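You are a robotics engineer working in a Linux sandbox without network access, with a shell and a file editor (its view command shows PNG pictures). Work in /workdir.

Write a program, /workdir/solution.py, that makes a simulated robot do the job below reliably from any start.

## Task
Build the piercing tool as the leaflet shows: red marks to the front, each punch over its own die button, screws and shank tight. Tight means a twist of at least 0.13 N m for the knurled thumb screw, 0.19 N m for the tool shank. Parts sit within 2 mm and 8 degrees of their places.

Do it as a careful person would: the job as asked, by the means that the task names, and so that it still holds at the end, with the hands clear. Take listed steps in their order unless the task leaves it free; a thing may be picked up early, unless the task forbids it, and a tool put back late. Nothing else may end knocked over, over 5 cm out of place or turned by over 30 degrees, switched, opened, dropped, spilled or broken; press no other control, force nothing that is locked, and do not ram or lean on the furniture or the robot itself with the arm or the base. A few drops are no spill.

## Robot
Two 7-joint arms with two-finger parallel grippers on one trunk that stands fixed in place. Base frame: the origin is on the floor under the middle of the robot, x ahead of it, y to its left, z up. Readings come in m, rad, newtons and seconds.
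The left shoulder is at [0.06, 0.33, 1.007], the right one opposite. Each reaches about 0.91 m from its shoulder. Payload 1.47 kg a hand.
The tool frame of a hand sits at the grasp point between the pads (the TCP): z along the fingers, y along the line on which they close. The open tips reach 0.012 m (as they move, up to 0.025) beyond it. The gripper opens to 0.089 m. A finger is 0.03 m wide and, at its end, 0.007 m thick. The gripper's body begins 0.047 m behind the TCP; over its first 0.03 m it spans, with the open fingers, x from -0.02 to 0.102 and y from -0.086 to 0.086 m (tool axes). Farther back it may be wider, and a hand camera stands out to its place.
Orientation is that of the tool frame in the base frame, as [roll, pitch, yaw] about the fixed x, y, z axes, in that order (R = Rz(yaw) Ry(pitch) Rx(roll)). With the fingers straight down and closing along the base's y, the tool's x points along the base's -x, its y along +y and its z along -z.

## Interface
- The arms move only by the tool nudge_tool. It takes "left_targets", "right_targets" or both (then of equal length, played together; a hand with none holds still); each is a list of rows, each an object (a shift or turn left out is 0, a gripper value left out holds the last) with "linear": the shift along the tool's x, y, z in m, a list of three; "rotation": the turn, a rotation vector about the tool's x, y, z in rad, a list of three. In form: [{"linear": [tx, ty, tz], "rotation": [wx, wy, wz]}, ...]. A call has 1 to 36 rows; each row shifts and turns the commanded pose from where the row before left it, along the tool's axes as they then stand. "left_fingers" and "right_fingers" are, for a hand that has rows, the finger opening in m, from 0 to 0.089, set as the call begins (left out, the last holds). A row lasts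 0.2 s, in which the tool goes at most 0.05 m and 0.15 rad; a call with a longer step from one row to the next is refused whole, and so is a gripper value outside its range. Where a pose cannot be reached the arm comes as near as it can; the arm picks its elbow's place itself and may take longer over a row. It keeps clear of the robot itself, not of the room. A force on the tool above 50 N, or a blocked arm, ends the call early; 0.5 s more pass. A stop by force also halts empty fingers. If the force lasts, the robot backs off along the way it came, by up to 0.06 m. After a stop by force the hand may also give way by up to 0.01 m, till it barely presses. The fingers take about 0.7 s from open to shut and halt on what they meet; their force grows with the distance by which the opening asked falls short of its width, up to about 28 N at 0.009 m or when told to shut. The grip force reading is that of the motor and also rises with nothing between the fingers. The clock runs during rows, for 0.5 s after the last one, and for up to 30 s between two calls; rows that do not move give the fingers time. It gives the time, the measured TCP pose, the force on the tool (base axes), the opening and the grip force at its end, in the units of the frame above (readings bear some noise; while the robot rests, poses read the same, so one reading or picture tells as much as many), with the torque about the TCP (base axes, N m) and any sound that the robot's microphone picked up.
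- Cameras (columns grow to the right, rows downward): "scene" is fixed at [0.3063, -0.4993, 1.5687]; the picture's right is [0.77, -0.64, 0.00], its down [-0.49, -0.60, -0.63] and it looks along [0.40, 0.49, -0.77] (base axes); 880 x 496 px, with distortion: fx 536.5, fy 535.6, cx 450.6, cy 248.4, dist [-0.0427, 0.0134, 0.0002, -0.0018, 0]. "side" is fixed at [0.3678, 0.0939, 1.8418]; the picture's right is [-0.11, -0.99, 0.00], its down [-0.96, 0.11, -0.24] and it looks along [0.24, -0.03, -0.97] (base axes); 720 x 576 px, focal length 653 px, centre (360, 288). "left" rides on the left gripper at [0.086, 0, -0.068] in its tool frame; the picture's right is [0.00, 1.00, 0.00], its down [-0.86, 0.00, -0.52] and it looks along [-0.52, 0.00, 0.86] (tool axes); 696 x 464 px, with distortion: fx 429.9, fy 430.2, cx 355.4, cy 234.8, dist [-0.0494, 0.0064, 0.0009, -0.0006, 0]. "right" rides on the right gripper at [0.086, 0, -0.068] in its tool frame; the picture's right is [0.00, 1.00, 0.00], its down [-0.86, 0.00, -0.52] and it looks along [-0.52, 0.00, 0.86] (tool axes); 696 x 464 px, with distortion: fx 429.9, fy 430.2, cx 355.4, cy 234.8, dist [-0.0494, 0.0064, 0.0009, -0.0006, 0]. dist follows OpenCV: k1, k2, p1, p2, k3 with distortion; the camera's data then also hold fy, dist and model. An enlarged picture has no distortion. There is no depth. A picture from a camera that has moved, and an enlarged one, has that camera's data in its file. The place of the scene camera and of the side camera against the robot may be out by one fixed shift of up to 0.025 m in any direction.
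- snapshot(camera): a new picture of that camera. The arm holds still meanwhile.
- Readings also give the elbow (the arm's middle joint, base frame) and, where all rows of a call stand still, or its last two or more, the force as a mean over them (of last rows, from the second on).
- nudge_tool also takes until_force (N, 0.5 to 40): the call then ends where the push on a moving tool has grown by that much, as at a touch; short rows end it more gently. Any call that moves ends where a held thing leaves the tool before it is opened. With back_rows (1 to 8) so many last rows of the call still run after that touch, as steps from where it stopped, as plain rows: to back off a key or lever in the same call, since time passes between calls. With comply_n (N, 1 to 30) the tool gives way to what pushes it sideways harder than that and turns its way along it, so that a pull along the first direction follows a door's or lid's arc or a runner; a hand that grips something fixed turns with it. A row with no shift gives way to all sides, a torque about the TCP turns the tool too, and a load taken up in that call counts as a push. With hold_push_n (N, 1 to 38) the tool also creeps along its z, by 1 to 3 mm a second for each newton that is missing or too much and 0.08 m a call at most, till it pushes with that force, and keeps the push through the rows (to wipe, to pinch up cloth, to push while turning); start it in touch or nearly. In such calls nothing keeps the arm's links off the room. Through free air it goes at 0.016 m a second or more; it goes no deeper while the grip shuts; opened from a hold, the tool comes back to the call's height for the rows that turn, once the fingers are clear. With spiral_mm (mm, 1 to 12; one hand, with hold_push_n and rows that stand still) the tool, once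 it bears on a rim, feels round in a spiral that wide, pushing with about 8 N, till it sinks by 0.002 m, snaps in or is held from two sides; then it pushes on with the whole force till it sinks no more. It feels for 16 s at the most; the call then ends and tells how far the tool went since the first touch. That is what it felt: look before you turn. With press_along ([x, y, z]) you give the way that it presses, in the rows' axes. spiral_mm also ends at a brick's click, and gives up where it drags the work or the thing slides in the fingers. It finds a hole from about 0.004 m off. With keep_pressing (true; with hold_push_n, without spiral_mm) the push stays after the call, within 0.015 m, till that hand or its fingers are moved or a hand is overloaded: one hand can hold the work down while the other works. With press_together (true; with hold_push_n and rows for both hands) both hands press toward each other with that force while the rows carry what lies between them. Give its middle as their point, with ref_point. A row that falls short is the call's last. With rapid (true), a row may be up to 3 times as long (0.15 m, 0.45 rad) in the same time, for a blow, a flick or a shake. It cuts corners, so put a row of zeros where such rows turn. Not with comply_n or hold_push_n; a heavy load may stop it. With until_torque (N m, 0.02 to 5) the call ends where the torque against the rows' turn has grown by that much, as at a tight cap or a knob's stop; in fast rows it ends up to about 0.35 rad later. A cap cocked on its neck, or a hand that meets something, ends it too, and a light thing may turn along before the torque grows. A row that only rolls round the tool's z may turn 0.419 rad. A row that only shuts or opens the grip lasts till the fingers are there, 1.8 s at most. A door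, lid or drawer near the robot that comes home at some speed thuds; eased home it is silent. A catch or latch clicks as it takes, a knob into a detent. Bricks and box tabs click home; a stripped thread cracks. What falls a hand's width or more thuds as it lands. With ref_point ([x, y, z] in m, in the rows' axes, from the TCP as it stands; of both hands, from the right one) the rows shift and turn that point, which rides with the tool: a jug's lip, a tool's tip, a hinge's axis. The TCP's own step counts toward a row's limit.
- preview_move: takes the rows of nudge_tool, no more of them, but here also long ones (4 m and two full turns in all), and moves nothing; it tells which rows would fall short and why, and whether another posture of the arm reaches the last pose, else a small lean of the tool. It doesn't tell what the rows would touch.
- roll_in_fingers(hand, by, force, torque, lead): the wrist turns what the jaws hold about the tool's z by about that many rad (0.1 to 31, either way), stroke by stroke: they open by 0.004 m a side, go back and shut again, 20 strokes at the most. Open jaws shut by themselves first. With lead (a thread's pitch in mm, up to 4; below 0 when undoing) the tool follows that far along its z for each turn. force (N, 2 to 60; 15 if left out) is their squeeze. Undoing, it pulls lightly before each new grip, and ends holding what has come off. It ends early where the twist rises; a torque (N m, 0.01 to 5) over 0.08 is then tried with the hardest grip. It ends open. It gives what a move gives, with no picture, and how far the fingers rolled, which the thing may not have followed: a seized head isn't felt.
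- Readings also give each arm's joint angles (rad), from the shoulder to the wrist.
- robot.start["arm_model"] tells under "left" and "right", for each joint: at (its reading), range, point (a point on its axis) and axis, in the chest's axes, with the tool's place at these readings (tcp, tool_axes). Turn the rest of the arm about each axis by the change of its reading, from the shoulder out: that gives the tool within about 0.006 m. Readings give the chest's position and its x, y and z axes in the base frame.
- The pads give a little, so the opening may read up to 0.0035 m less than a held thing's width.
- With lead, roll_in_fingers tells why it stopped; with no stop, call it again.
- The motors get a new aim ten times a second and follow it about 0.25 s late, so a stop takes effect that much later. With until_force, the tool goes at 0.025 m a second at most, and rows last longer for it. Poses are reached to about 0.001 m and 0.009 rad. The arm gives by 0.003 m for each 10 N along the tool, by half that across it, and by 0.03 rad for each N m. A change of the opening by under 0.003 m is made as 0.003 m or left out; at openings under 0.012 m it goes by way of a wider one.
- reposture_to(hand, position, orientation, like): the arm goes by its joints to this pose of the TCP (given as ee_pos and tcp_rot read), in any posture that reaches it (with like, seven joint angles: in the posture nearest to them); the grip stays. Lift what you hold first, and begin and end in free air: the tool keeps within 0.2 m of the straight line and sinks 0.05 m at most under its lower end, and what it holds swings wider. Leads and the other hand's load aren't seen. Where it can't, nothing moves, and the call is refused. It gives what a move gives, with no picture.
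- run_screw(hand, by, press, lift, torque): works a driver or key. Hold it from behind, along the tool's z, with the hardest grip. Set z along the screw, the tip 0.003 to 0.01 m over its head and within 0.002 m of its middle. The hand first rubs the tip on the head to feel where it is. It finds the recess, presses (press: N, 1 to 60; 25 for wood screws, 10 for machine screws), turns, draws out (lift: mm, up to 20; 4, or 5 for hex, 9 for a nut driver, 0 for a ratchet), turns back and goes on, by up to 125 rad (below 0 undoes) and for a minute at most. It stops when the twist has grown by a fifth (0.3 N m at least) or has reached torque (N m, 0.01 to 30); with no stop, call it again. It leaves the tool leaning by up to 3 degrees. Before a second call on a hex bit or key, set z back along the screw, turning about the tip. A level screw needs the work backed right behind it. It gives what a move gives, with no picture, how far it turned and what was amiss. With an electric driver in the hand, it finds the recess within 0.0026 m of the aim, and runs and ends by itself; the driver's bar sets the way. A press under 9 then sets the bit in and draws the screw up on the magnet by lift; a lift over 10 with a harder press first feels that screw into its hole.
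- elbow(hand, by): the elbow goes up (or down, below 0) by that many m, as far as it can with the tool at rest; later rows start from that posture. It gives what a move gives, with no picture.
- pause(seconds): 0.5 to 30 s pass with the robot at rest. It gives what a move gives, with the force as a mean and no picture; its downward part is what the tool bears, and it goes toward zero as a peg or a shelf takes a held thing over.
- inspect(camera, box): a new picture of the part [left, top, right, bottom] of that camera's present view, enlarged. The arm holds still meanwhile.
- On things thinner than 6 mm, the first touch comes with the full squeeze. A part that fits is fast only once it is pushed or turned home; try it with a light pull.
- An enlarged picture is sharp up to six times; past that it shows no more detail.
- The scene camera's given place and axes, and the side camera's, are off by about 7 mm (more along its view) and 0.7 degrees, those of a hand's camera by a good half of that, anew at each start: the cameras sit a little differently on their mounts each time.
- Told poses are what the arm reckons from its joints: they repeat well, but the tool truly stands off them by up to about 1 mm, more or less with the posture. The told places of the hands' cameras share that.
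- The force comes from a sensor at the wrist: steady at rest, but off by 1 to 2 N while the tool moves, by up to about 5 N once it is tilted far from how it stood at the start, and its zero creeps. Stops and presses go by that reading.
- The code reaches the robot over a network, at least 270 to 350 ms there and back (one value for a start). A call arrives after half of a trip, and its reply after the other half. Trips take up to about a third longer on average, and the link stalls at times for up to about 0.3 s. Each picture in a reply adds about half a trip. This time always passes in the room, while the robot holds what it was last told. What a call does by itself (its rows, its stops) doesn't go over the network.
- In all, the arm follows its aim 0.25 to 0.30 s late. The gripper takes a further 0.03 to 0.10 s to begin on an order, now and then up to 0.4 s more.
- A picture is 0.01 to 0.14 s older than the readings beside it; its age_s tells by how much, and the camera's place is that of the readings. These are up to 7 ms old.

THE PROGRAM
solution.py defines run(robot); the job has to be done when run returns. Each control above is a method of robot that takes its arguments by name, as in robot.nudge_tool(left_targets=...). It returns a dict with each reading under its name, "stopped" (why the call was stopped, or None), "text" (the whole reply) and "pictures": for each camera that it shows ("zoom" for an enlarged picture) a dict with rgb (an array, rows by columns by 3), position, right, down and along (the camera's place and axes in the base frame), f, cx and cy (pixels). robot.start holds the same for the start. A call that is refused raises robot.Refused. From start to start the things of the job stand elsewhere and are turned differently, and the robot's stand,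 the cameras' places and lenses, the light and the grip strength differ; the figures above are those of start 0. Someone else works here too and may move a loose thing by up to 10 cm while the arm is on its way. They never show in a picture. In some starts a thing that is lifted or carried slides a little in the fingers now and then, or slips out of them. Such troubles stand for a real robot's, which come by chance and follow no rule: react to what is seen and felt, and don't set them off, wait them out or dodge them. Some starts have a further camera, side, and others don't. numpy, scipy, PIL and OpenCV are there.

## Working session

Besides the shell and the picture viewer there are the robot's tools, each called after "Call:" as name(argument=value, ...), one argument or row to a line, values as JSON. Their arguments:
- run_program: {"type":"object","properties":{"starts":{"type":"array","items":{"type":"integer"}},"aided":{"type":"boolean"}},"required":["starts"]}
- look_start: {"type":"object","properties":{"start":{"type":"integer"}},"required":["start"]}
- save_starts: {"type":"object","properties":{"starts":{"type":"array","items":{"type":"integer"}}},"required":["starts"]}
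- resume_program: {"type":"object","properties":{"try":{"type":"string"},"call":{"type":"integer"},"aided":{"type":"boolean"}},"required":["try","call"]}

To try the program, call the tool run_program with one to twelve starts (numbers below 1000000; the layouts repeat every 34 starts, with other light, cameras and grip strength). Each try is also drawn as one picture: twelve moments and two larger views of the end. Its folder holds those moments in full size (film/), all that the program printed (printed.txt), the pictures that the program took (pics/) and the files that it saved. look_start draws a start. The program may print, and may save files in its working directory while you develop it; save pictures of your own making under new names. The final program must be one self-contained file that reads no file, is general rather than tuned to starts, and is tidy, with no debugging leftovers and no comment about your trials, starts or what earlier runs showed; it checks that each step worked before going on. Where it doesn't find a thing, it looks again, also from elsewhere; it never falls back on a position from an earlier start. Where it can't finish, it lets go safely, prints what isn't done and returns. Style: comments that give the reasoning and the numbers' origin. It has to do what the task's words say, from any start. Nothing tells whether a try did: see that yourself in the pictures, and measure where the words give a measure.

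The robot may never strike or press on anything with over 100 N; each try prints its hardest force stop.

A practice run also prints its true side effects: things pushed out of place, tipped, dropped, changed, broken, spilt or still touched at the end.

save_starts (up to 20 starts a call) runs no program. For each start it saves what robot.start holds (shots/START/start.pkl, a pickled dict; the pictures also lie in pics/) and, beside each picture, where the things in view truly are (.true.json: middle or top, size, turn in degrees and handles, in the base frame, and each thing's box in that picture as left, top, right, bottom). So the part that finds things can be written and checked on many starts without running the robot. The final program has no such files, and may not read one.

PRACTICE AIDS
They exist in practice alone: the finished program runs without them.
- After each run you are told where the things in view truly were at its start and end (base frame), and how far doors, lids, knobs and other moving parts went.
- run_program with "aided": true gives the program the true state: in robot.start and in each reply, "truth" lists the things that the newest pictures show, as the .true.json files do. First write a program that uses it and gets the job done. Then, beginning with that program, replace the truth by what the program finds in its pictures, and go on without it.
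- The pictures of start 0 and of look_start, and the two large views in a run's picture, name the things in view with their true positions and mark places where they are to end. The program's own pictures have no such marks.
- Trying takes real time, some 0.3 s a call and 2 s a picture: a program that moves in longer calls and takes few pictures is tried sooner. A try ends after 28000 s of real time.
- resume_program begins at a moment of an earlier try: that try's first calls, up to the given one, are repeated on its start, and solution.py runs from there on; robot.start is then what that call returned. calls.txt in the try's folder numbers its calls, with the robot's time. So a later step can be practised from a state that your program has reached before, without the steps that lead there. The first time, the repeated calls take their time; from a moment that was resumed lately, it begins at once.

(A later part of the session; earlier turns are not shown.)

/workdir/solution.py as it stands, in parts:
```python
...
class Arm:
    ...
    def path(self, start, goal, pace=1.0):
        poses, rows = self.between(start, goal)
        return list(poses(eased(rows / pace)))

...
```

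```bash
cd /workdir; ls runs | tail -4; cat dev/threads.py | head -40
```

```text
088_start110
089_start80
089_start81
089_start82
"""For final-build runs: the tightening series, and how far the part sank from its first picture to its last."""
exec(open('/workdir/dev/common.py').read())
ims=[]
for r in sys.argv[1:]:
    fs=sorted(glob.glob(r+'/pics/*_zoom.png'),key=lambda f:int(os.path.basename(f).split('_')[0]))
    J=[json.load(open(f[:-4]+'.json')) for f in fs]
    P=np.array([j['position'] for j in J]); A=np.array([j['along'] for j in J])
    cuts=np.flatnonzero((np.linalg.norm(np.diff(P,axis=0),axis=1)>0.006)|(np.linalg.norm(np.diff(A,axis=0),axis=1)>0.04))+1
    num=lambda i:int(os.path.basename(fs[i]).split('_')[0])
    groups=[g for g in np.split(np.arange(len(fs)),cuts) if len(g)>=4 and num(g[-1])-num(g[0])>40]
    out=[]
    for g in groups:
        im=cv2.imread(fs[g[-1]]); im=(255*(im/255.)**0.6).astype('uint8'); cv2.putText(im,r.split('start')[1]+' '+str(num(g[-1])),(8,40),0,1.4,(0,255,255),3); ims.append(im)
        out.append('%d-%d (%d pics) camera sank %.1f'%(num(g[0]),num(g[-1]),len(g),(P[g[0],2]-P[g[-1],2])*1e3))
    print(r[5:],'; '.join(out))
mont(ims,'/workdir/v/screws.png',6,250)
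```

```bash
cd /workdir; md5sum solution.py; python3 dev/threads.py runs/089_start*
```

```text
6e172642ad8fb8a498a961cb2158d6ec  solution.py
089_start80 344-470 (11 pics) camera sank 3.8; 520-597 (8 pics) camera sank 5.3; 832-887 (6 pics) camera sank 6.6
089_start81 357-429 (7 pics) camera sank 4.6; 481-547 (7 pics) camera sank 2.8; 786-833 (6 pics) camera sank 6.4
089_start82 326-452 (11 pics) camera sank 3.9; 506-583 (8 pics) camera sank 6.0; 842-902 (6 pics) camera sank 5.7
```

View /workdir/v/screws.png

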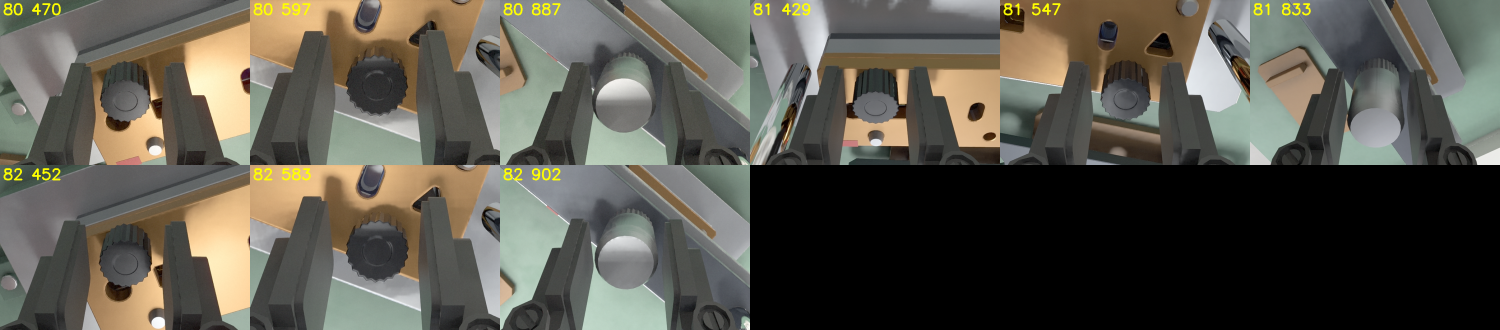

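Call:
run_program(
  starts=[69,71,73,83],
)

```text
start 69: the program ran to its end; ended at 2039 s after 935 calls; force stops 0; side effects: none; picture: runs/090_start69/film.png
truly, at the start (base frame, m): packing plate middle [0.606, 0.338, 0.761], turned -82.0 degrees; die plate middle [0.716, 0.183, 0.751], turned -15.0 degrees; stripper plate middle [0.692, 0.391, 0.764], turned 72.0 degrees; punch holder middle [0.86, 0.43, 0.773], turned -91.0 degrees; backing plate middle [0.592, 0.109, 0.762], turned -79.0 degrees; round die button middle [0.585, -0.17, 0.77], turned -94.0 degrees; round punch middle [0.644, -0.174, 0.772], turned -94.0 degrees; square die button middle [0.581, -0.22, 0.77], turned -94.0 degrees; square punch middle [0.64, -0.224, 0.772], turned -94.0 degrees; oblong die button middle [0.577, -0.27, 0.77], turned -94.0 degrees; oblong punch middle [0.636, -0.274, 0.772], turned -94.0 degrees; triangular die button middle [0.574, -0.319, 0.77], turned -94.0 degrees; triangular punch middle [0.633, -0.324, 0.772], turned -94.0 degrees; dowel pin middle [0.699, -0.178, 0.769], turned -94.0 degrees; die spring middle [0.758, -0.183, 0.792], turned -94.0 degrees; dowel pin middle [0.695, -0.228, 0.769], turned -94.0 degrees
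truly, at the end (base frame, m): packing plate middle [0.711, 0.03, 0.765], turned -90.0 degrees; die plate middle [0.712, 0.029, 0.774], turned -90.0 degrees; stripper plate middle [0.712, 0.03, 0.787], turned -90.0 degrees; punch holder middle [0.711, 0.03, 0.835], turned -90.0 degrees; backing plate middle [0.711, 0.03, 0.842], turned -90.0 degrees; round die button middle [0.713, 0.072, 0.774], turned -89.0 degrees; round punch middle [0.711, 0.073, 0.812], turned -89.0 degrees; square die button middle [0.712, 0.049, 0.774], turned -90.0 degrees; square punch middle [0.711, 0.05, 0.812], turned -90.0 degrees; oblong die button middle [0.713, 0.01, 0.774], turned -93.0 degrees; oblong punch middle [0.711, 0.01, 0.812], turned -94.0 degrees; triangular die button middle [0.713, -0.013, 0.774], turned -93.0 degrees; triangular punch middle [0.711, -0.013, 0.812], turned -90.0 degrees; dowel pin middle [0.692, 0.061, 0.774], turned -91.0 degrees; die spring middle [0.712, 0.108, 0.79], turned -83.0 degrees; dowel pin middle [0.73, -0.019, 0.774], turned -91.0 degrees
left thumb screw: it slipped out of the fingers
right thumb screw: it slipped out of the fingers
right thumb screw: it slipped out of the fingers
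The piercing tool is built.

start 71: the program ran to its end; ended at 1788 s after 831 calls; force stops 0; side effects: none; picture: runs/090_start71/film.png
truly, at the start (base frame, m): packing plate middle [0.551, 0.335, 0.761], turned -86.0 degrees; die plate middle [0.637, 0.34, 0.764], turned -86.0 degrees; stripper plate middle [0.784, 0.365, 0.764], turned 118.0 degrees; punch holder middle [0.771, 0.212, 0.757], turned 15.0 degrees; backing plate middle [0.572, 0.155, 0.762], turned -124.0 degrees; round die button middle [0.566, -0.137, 0.77], turned -96.0 degrees; round punch middle [0.625, -0.144, 0.772], turned -96.0 degrees; square die button middle [0.561, -0.187, 0.77], turned -96.0 degrees; square punch middle [0.619, -0.193, 0.772], turned -96.0 degrees; oblong die button middle [0.555, -0.237, 0.77], turned -96.0 degrees; oblong punch middle [0.614, -0.243, 0.772], turned -96.0 degrees; triangular die button middle [0.55, -0.286, 0.77], turned -96.0 degrees; triangular punch middle [0.609, -0.293, 0.772], turned -96.0 degrees; dowel pin middle [0.679, -0.15, 0.769], turned -96.0 degrees; die spring middle [0.739, -0.156, 0.792], turned -96.0 degrees; dowel pin middle [0.674, -0.199, 0.769], turned -96.0 degrees
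truly, at the end (base frame, m): packing plate middle [0.711, 0.03, 0.765], turned -90.0 degrees; die plate middle [0.712, 0.03, 0.774], turned -90.0 degrees; stripper plate middle [0.711, 0.03, 0.787], turned -90.0 degrees; punch holder middle [0.711, 0.03, 0.835], turned -90.0 degrees; backing plate middle [0.711, 0.03, 0.842], turned -90.0 degrees; round die button middle [0.712, 0.073, 0.774], turned -89.0 degrees; round punch middle [0.712, 0.073, 0.812], turned -92.0 degrees; square die button middle [0.712, 0.05, 0.774], turned -90.0 degrees; square punch middle [0.712, 0.05, 0.812], turned -90.0 degrees; oblong die button middle [0.713, 0.01, 0.774], turned -94.0 degrees; oblong punch middle [0.711, 0.01, 0.812], turned -90.0 degrees; triangular die button middle [0.713, -0.013, 0.774], turned -88.0 degrees; triangular punch middle [0.711, -0.013, 0.812], turned -89.0 degrees; dowel pin middle [0.692, 0.061, 0.774], turned -90.0 degrees; die spring middle [0.711, 0.109, 0.79], turned -101.0 degrees; dowel pin middle [0.73, -0.019, 0.773], turned -124.0 degrees
left die spring: it has moved in the fingers
The piercing tool is built.

start 73: the program ran to its end; ended at 1896 s after 868 calls; force stops 0; side effects: none; picture: runs/090_start73/film.png
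truly, at the start (base frame, m): packing plate middle [0.597, 0.36, 0.761], turned -89.0 degrees; die plate middle [0.683, 0.362, 0.764], turned -89.0 degrees; stripper plate middle [0.783, 0.309, 0.761], turned -62.0 degrees; punch holder middle [0.899, 0.406, 0.769], turned -98.0 degrees; backing plate middle [0.588, 0.135, 0.762], turned -107.0 degrees; round die button middle [0.625, -0.141, 0.77], turned -117.0 degrees; round punch middle [0.678, -0.167, 0.772], turned -117.0 degrees; square die button middle [0.603, -0.186, 0.77], turned -117.0 degrees; square punch middle [0.656, -0.212, 0.772], turned -117.0 degrees; oblong die button middle [0.581, -0.231, 0.77], turned -117.0 degrees; oblong punch middle [0.633, -0.257, 0.772], turned -117.0 degrees; triangular die button middle [0.558, -0.275, 0.77], turned -117.0 degrees; triangular punch middle [0.611, -0.302, 0.772], turned -117.0 degrees; dowel pin middle [0.727, -0.192, 0.769], turned -117.0 degrees; die spring middle [0.781, -0.219, 0.792], turned -117.0 degrees; dowel pin middle [0.705, -0.237, 0.769], turned -117.0 degrees
truly, at the end (base frame, m): packing plate middle [0.712, 0.03, 0.765], turned -90.0 degrees; die plate middle [0.712, 0.029, 0.774], turned -90.0 degrees; stripper plate middle [0.712, 0.029, 0.787], turned -90.0 degrees; punch holder middle [0.711, 0.03, 0.835], turned -90.0 degrees; backing plate middle [0.711, 0.03, 0.842], turned -90.0 degrees; round die button middle [0.712, 0.073, 0.774], turned -89.0 degrees; round punch middle [0.712, 0.073, 0.812], turned -89.0 degrees; square die button middle [0.712, 0.05, 0.774], turned -89.0 degrees; square punch middle [0.711, 0.05, 0.812], turned -90.0 degrees; oblong die button middle [0.712, 0.009, 0.774], turned -90.0 degrees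; oblong punch middle [0.711, 0.01, 0.812], turned -93.0 degrees; triangular die button middle [0.712, -0.014, 0.774], turned -89.0 degrees; triangular punch middle [0.711, -0.013, 0.812], turned -91.0 degrees; dowel pin middle [0.692, 0.061, 0.774], turned -90.0 degrees; die spring middle [0.711, 0.108, 0.79], turned -83.0 degrees; dowel pin middle [0.73, -0.019, 0.774], turned -127.0 degrees
punch holder: it has not gone right down
The piercing tool is built.

start 83: the program ran to its end; ended at 2029 s after 924 calls; force stops 0; side effects: none; picture: runs/090_start83/film.png
truly, at the start (base frame, m): packing plate middle [0.541, 0.32, 0.761], turned -91.0 degrees; die plate middle [0.8, 0.207, 0.75], turned 66.0 degrees; stripper plate middle [0.662, 0.135, 0.746], turned 21.0 degrees; punch holder middle [0.761, 0.392, 0.77], turned 47.0 degrees; backing plate middle [0.544, -0.019, 0.762], turned -96.0 degrees; round die button middle [0.585, -0.199, 0.77], turned -97.0 degrees; round punch middle [0.644, -0.206, 0.772], turned -97.0 degrees; square die button middle [0.579, -0.249, 0.77], turned -97.0 degrees; square punch middle [0.638, -0.256, 0.772], turned -97.0 degrees; oblong die button middle [0.574, -0.298, 0.77], turned -97.0 degrees; oblong punch middle [0.632, -0.305, 0.772], turned -97.0 degrees; triangular die button middle [0.568, -0.348, 0.77], turned -97.0 degrees; triangular punch middle [0.626, -0.355, 0.772], turned -97.0 degrees; dowel pin middle [0.698, -0.212, 0.769], turned -97.0 degrees; die spring middle [0.758, -0.219, 0.792], turned -97.0 degrees; dowel pin middle [0.693, -0.262, 0.769], turned -97.0 degrees
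truly, at the end (base frame, m): packing plate middle [0.711, -0.02, 0.765], turned -90.0 degrees; die plate middle [0.712, -0.02, 0.774], turned -90.0 degrees; stripper plate middle [0.712, -0.02, 0.787], turned -90.0 degrees; punch holder middle [0.711, -0.02, 0.835], turned -90.0 degrees; backing plate middle [0.711, -0.02, 0.842], turned -90.0 degrees; round die button middle [0.713, 0.023, 0.774], turned -88.0 degrees; round punch middle [0.712, 0.023, 0.812], turned -86.0 degrees; square die button middle [0.712, 0.0, 0.774], turned -89.0 degrees; square punch middle [0.711, 0.0, 0.812], turned -91.0 degrees; oblong die button middle [0.713, -0.04, 0.774], turned -91.0 degrees; oblong punch middle [0.711, -0.04, 0.812], turned -92.0 degrees; triangular die button middle [0.713, -0.062, 0.774], turned -89.0 degrees; triangular punch middle [0.711, -0.063, 0.812], turned -90.0 degrees; dowel pin middle [0.692, 0.011, 0.774], turned -89.0 degrees; die spring middle [0.711, 0.058, 0.79], turned -90.0 degrees; dowel pin middle [0.731, -0.069, 0.774], turned -146.0 degrees
The piercing tool is built.
```

```bash
cd /workdir; python3 dev/threads.py runs/090_start*
```

```text
090_start69 353-479 (11 pics) camera sank 4.3; 635-705 (7 pics) camera sank 6.3; 938-993 (6 pics) camera sank 6.5
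090_start71 341-467 (11 pics) camera sank 3.3; 513-590 (8 pics) camera sank 5.8; 829-885 (6 pics) camera sank 6.4
090_start73 331-457 (11 pics) camera sank 4.4; 508-585 (8 pics) camera sank 5.5; 860-915 (6 pics) camera sank 5.8
090_start83 440-565 (11 pics) camera sank 5.1; 611-692 (8 pics) camera sank 5.4; 916-971 (6 pics) camera sank 4.8
```

View /workdir/v/screws.png

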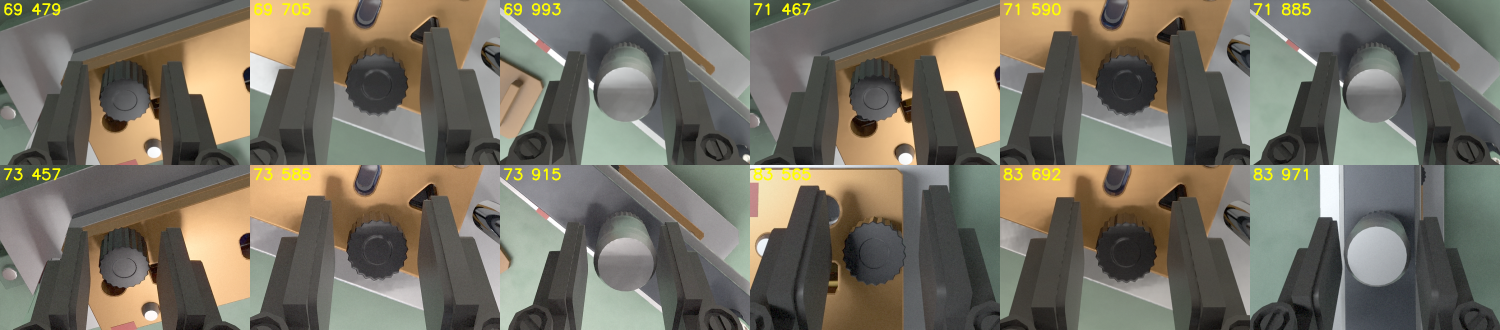

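Call:
run_program(
  starts=[74,79,84],
)

```text
start 74: the program ran to its end; ended at 2356 s after 992 calls; force stops 0; side effects: none; picture: runs/091_start74/film.png
truly, at the start (base frame, m): packing plate middle [0.572, 0.272, 0.761], turned -77.0 degrees; die plate middle [0.704, 0.209, 0.761], turned -55.0 degrees; stripper plate middle [0.816, 0.075, 0.746], turned 104.0 degrees; punch holder middle [0.895, 0.391, 0.761], turned -136.0 degrees; backing plate middle [0.556, 0.035, 0.762], turned -76.0 degrees; round die button middle [0.574, -0.253, 0.77], turned -68.0 degrees; round punch middle [0.629, -0.231, 0.772], turned -68.0 degrees; square die button middle [0.593, -0.299, 0.77], turned -68.0 degrees; square punch middle [0.648, -0.277, 0.772], turned -68.0 degrees; oblong die button middle [0.612, -0.346, 0.77], turned -68.0 degrees; oblong punch middle [0.666, -0.324, 0.772], turned -68.0 degrees; triangular die button middle [0.63, -0.392, 0.77], turned -68.0 degrees; triangular punch middle [0.685, -0.37, 0.772], turned -68.0 degrees; dowel pin middle [0.68, -0.21, 0.769], turned -68.0 degrees; die spring middle [0.736, -0.188, 0.792], turned -68.0 degrees; dowel pin middle [0.699, -0.257, 0.769], turned -68.0 degrees
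truly, at the end (base frame, m): packing plate middle [0.711, 0.03, 0.765], turned -90.0 degrees; die plate middle [0.711, 0.03, 0.774], turned -90.0 degrees; stripper plate middle [0.711, 0.03, 0.787], turned -90.0 degrees; punch holder middle [0.711, 0.03, 0.835], turned -90.0 degrees; backing plate middle [0.711, 0.03, 0.842], turned -90.0 degrees; round die button middle [0.713, 0.073, 0.774], turned -88.0 degrees; round punch middle [0.711, 0.073, 0.812], turned -87.0 degrees; square die button middle [0.712, 0.049, 0.774], turned -90.0 degrees; square punch middle [0.711, 0.05, 0.812], turned -90.0 degrees; oblong die button middle [0.712, 0.009, 0.774], turned -92.0 degrees; oblong punch middle [0.711, 0.01, 0.812], turned -92.0 degrees; triangular die button middle [0.712, -0.013, 0.774], turned -89.0 degrees; triangular punch middle [0.711, -0.013, 0.812], turned -90.0 degrees; dowel pin middle [0.692, 0.061, 0.774], turned -88.0 degrees; die spring middle [0.711, 0.107, 0.79], turned -61.0 degrees; dowel pin middle [0.73, -0.019, 0.774], turned -101.0 degrees
right dowel pin: it has moved in the fingers
oblong die button: the fingers did not close on it as they should
left die spring: it has moved in the fingers
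punch holder: it has not gone right down
The piercing tool is built.

start 79: the program ran to its end; ended at 2125 s after 955 calls; force stops 0; side effects: none; picture: runs/091_start79/film.png
truly, at the start (base frame, m): packing plate middle [0.603, 0.395, 0.761], turned -105.0 degrees; die plate middle [0.704, 0.193, 0.746], turned -22.0 degrees; stripper plate middle [0.796, 0.437, 0.755], turned -44.0 degrees; punch holder middle [0.827, 0.147, 0.757], turned 90.0 degrees; backing plate middle [0.572, 0.008, 0.762], turned -119.0 degrees; round die button middle [0.569, -0.204, 0.77], turned -96.0 degrees; round punch middle [0.628, -0.21, 0.772], turned -96.0 degrees; square die button middle [0.565, -0.254, 0.77], turned -96.0 degrees; square punch middle [0.623, -0.259, 0.772], turned -96.0 degrees; oblong die button middle [0.56, -0.304, 0.77], turned -96.0 degrees; oblong punch middle [0.618, -0.309, 0.772], turned -96.0 degrees; triangular die button middle [0.555, -0.353, 0.77], turned -96.0 degrees; triangular punch middle [0.614, -0.359, 0.772], turned -96.0 degrees; dowel pin middle [0.683, -0.215, 0.769], turned -96.0 degrees; die spring middle [0.743, -0.221, 0.792], turned -96.0 degrees; dowel pin middle [0.678, -0.265, 0.769], turned -96.0 degrees
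truly, at the end (base frame, m): packing plate middle [0.711, 0.03, 0.765], turned -90.0 degrees; die plate middle [0.712, 0.03, 0.774], turned -90.0 degrees; stripper plate middle [0.712, 0.029, 0.787], turned -90.0 degrees; punch holder middle [0.711, 0.03, 0.835], turned -90.0 degrees; backing plate middle [0.711, 0.03, 0.842], turned -90.0 degrees; round die button middle [0.713, 0.073, 0.774], turned -88.0 degrees; round punch middle [0.712, 0.073, 0.812], turned -91.0 degrees; square die button middle [0.712, 0.049, 0.774], turned -90.0 degrees; square punch middle [0.712, 0.05, 0.812], turned -90.0 degrees; oblong die button middle [0.712, 0.01, 0.774], turned -91.0 degrees; oblong punch middle [0.711, 0.01, 0.812], turned -90.0 degrees; triangular die button middle [0.712, -0.013, 0.774], turned -91.0 degrees; triangular punch middle [0.711, -0.013, 0.812], turned -90.0 degrees; dowel pin middle [0.693, 0.061, 0.774], turned -89.0 degrees; die spring middle [0.712, 0.108, 0.79], turned -90.0 degrees; dowel pin middle [0.73, -0.019, 0.774], turned -79.0 degrees
round die button: it is not where it was
The piercing tool is built.

start 84: the program ran to its end; ended at 2252 s after 978 calls; force stops 0; side effects: none; picture: runs/091_start84/film.png
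truly, at the start (base frame, m): packing plate middle [0.548, 0.29, 0.761], turned -82.0 degrees; die plate middle [0.627, 0.381, 0.758], turned -78.0 degrees; stripper plate middle [0.715, 0.198, 0.756], turned 68.0 degrees; punch holder middle [0.869, 0.366, 0.77], turned 10.0 degrees; backing plate middle [0.548, 0.077, 0.762], turned -86.0 degrees; round die button middle [0.59, -0.101, 0.77], turned -107.0 degrees; round punch middle [0.647, -0.118, 0.772], turned -107.0 degrees; square die button middle [0.576, -0.149, 0.77], turned -107.0 degrees; square punch middle [0.632, -0.166, 0.772], turned -107.0 degrees; oblong die button middle [0.561, -0.196, 0.77], turned -107.0 degrees; oblong punch middle [0.617, -0.214, 0.772], turned -107.0 degrees; triangular die button middle [0.546, -0.244, 0.77], turned -107.0 degrees; triangular punch middle [0.603, -0.262, 0.772], turned -107.0 degrees; dowel pin middle [0.699, -0.134, 0.769], turned -107.0 degrees; die spring middle [0.757, -0.152, 0.792], turned -107.0 degrees; dowel pin middle [0.685, -0.182, 0.769], turned -107.0 degrees
truly, at the end (base frame, m): packing plate middle [0.711, 0.03, 0.765], turned -90.0 degrees; die plate middle [0.712, 0.031, 0.774], turned -90.0 degrees; stripper plate middle [0.711, 0.03, 0.787], turned -90.0 degrees; punch holder middle [0.711, 0.03, 0.835], turned -90.0 degrees; backing plate middle [0.711, 0.03, 0.842], turned -90.0 degrees; round die button middle [0.713, 0.074, 0.774], turned -89.0 degrees; round punch middle [0.711, 0.073, 0.812], turned -89.0 degrees; square die button middle [0.713, 0.051, 0.774], turned -90.0 degrees; square punch middle [0.711, 0.05, 0.812], turned -90.0 degrees; oblong die button middle [0.712, 0.011, 0.774], turned -90.0 degrees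; oblong punch middle [0.711, 0.01, 0.812], turned -92.0 degrees; triangular die button middle [0.713, -0.012, 0.774], turned -89.0 degrees; triangular punch middle [0.711, -0.013, 0.812], turned -90.0 degrees; dowel pin middle [0.692, 0.061, 0.774], turned -101.0 degrees; die spring middle [0.711, 0.108, 0.79], turned -120.0 degrees; dowel pin middle [0.73, -0.019, 0.773], turned -145.0 degrees
triangular die button: it slipped out of the fingers
oblong punch: it has moved in the fingers
The piercing tool is built.
```

```bash
cd /workdir; python3 dev/threads.py runs/091_start*
```

```text
091_start74 460-584 (11 pics) camera sank 3.5; 632-713 (8 pics) camera sank 5.7; 983-1042 (6 pics) camera sank 6.8
091_start79 441-566 (11 pics) camera sank 3.4; 611-686 (7 pics) camera sank 5.2; 949-1004 (6 pics) camera sank 6.6
091_start84 471-595 (11 pics) camera sank 4.8; 644-726 (9 pics) camera sank 5.9; 978-1033 (6 pics) camera sank 7.5
```

View /workdir/v/screws.png

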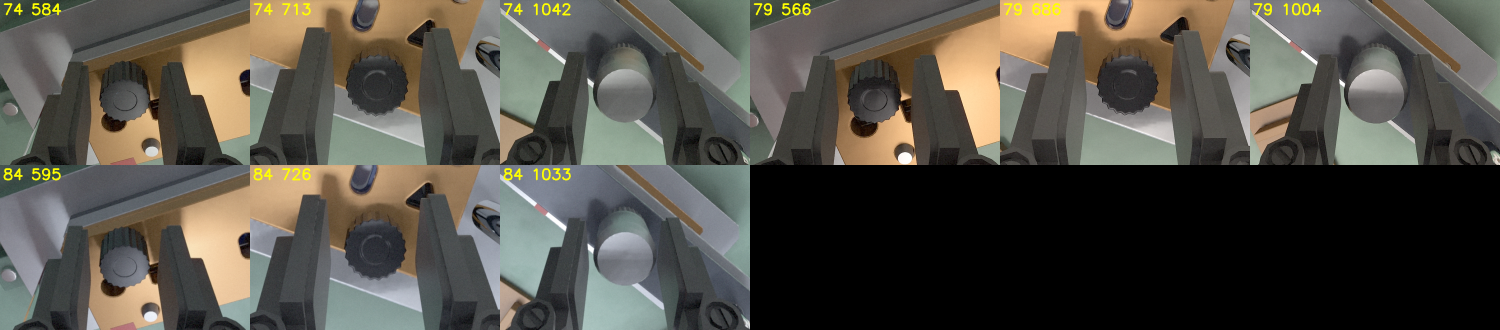

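```bash
cd /workdir; md5sum solution.py dev/final_089.py runs/09[01]_start*/solution.py runs/089_start*/solution.py | cut -c1-32 | sort | uniq -c; python3 dev/lint.py; grep -nE "open\(|pickle|truth|note\(|imwrite" solution.py | head; ls runs/091_start84/film | tail -4; python3 - <<'E'
import glob,cv2,json,os,numpy as np
ims=[]
for r in sorted(glob.glob('runs/089_start*')+glob.glob('runs/09[01]_start*')):
    f=sorted(g for g in glob.glob(r+'/film/*') if g.endswith(('png','jpg')))[-1]
    im=cv2.imread(r+'/film.png'); h,w=im.shape[:2]
    fs=sorted(g for g in glob.glob(r+'/film/*') if g.endswith(('png','jpg')))
    print(r,len(fs),os.path.basename(fs[-1]),cv2.imread(fs[-1]).shape)
E
```

```text
     12 6e172642ad8fb8a498a961cb2158d6ec
undefined []
08_1306s.png
09_1614s.png
10_1885s.png
11_2252s.png
runs/089_start80 12 11_1853s.png (400, 640, 3)
runs/089_start81 12 11_1795s.png (400, 640, 3)
runs/089_start82 12 11_1874s.png (400, 640, 3)
runs/090_start69 12 11_2039s.png (400, 640, 3)
runs/090_start71 12 11_1788s.png (400, 640, 3)
runs/090_start73 12 11_1896s.png (400, 640, 3)
runs/090_start83 12 11_2029s.png (400, 640, 3)
runs/091_start74 12 11_2356s.png (400, 640, 3)
runs/091_start79 12 11_2125s.png (400, 640, 3)
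runs/091_start84 12 11_2252s.png (400, 640, 3)
```

```bash
cd /workdir; python3 - <<'E'
import glob,cv2,numpy as np
ims=[]
for r in sorted(glob.glob('runs/089_start*')+glob.glob('runs/09[01]_start*')):
    im=cv2.imread(sorted(glob.glob(r+'/film/*.png'))[-1])
    im=cv2.resize(im[90:280,260:470],None,fx=1.75,fy=1.75,interpolation=cv2.INTER_CUBIC)
    im=(255*(im/255.)**0.7).astype('uint8'); cv2.putText(im,r.split('start')[1],(6,28),0,0.9,(0,255,255),2); ims.append(im)
cv2.imwrite('v/ends.png',np.vstack([np.hstack(ims[:5]),np.hstack(ims[5:])]))
E
```

```text
(no output)
```

View /workdir/v/ends.png

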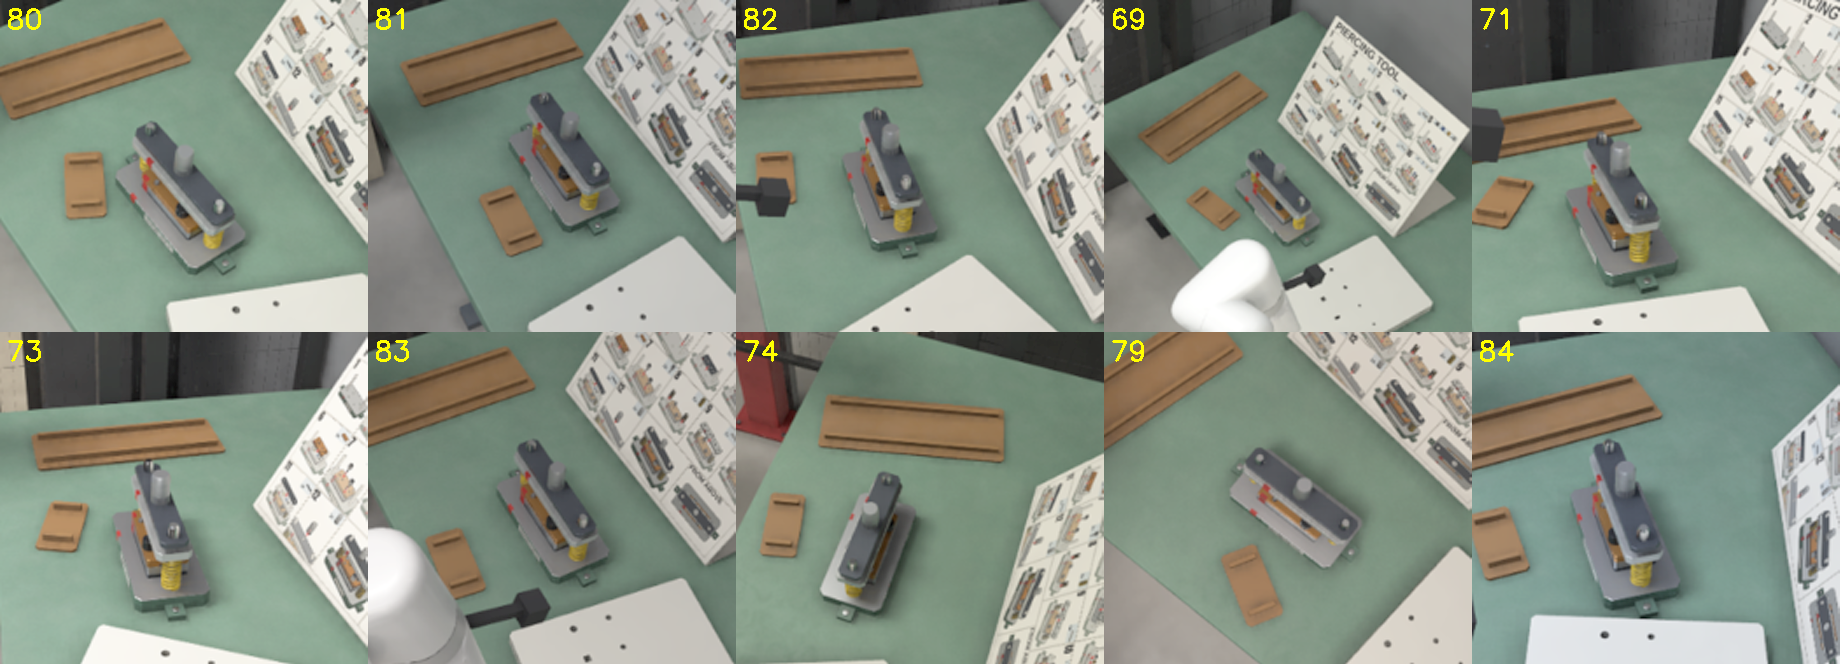

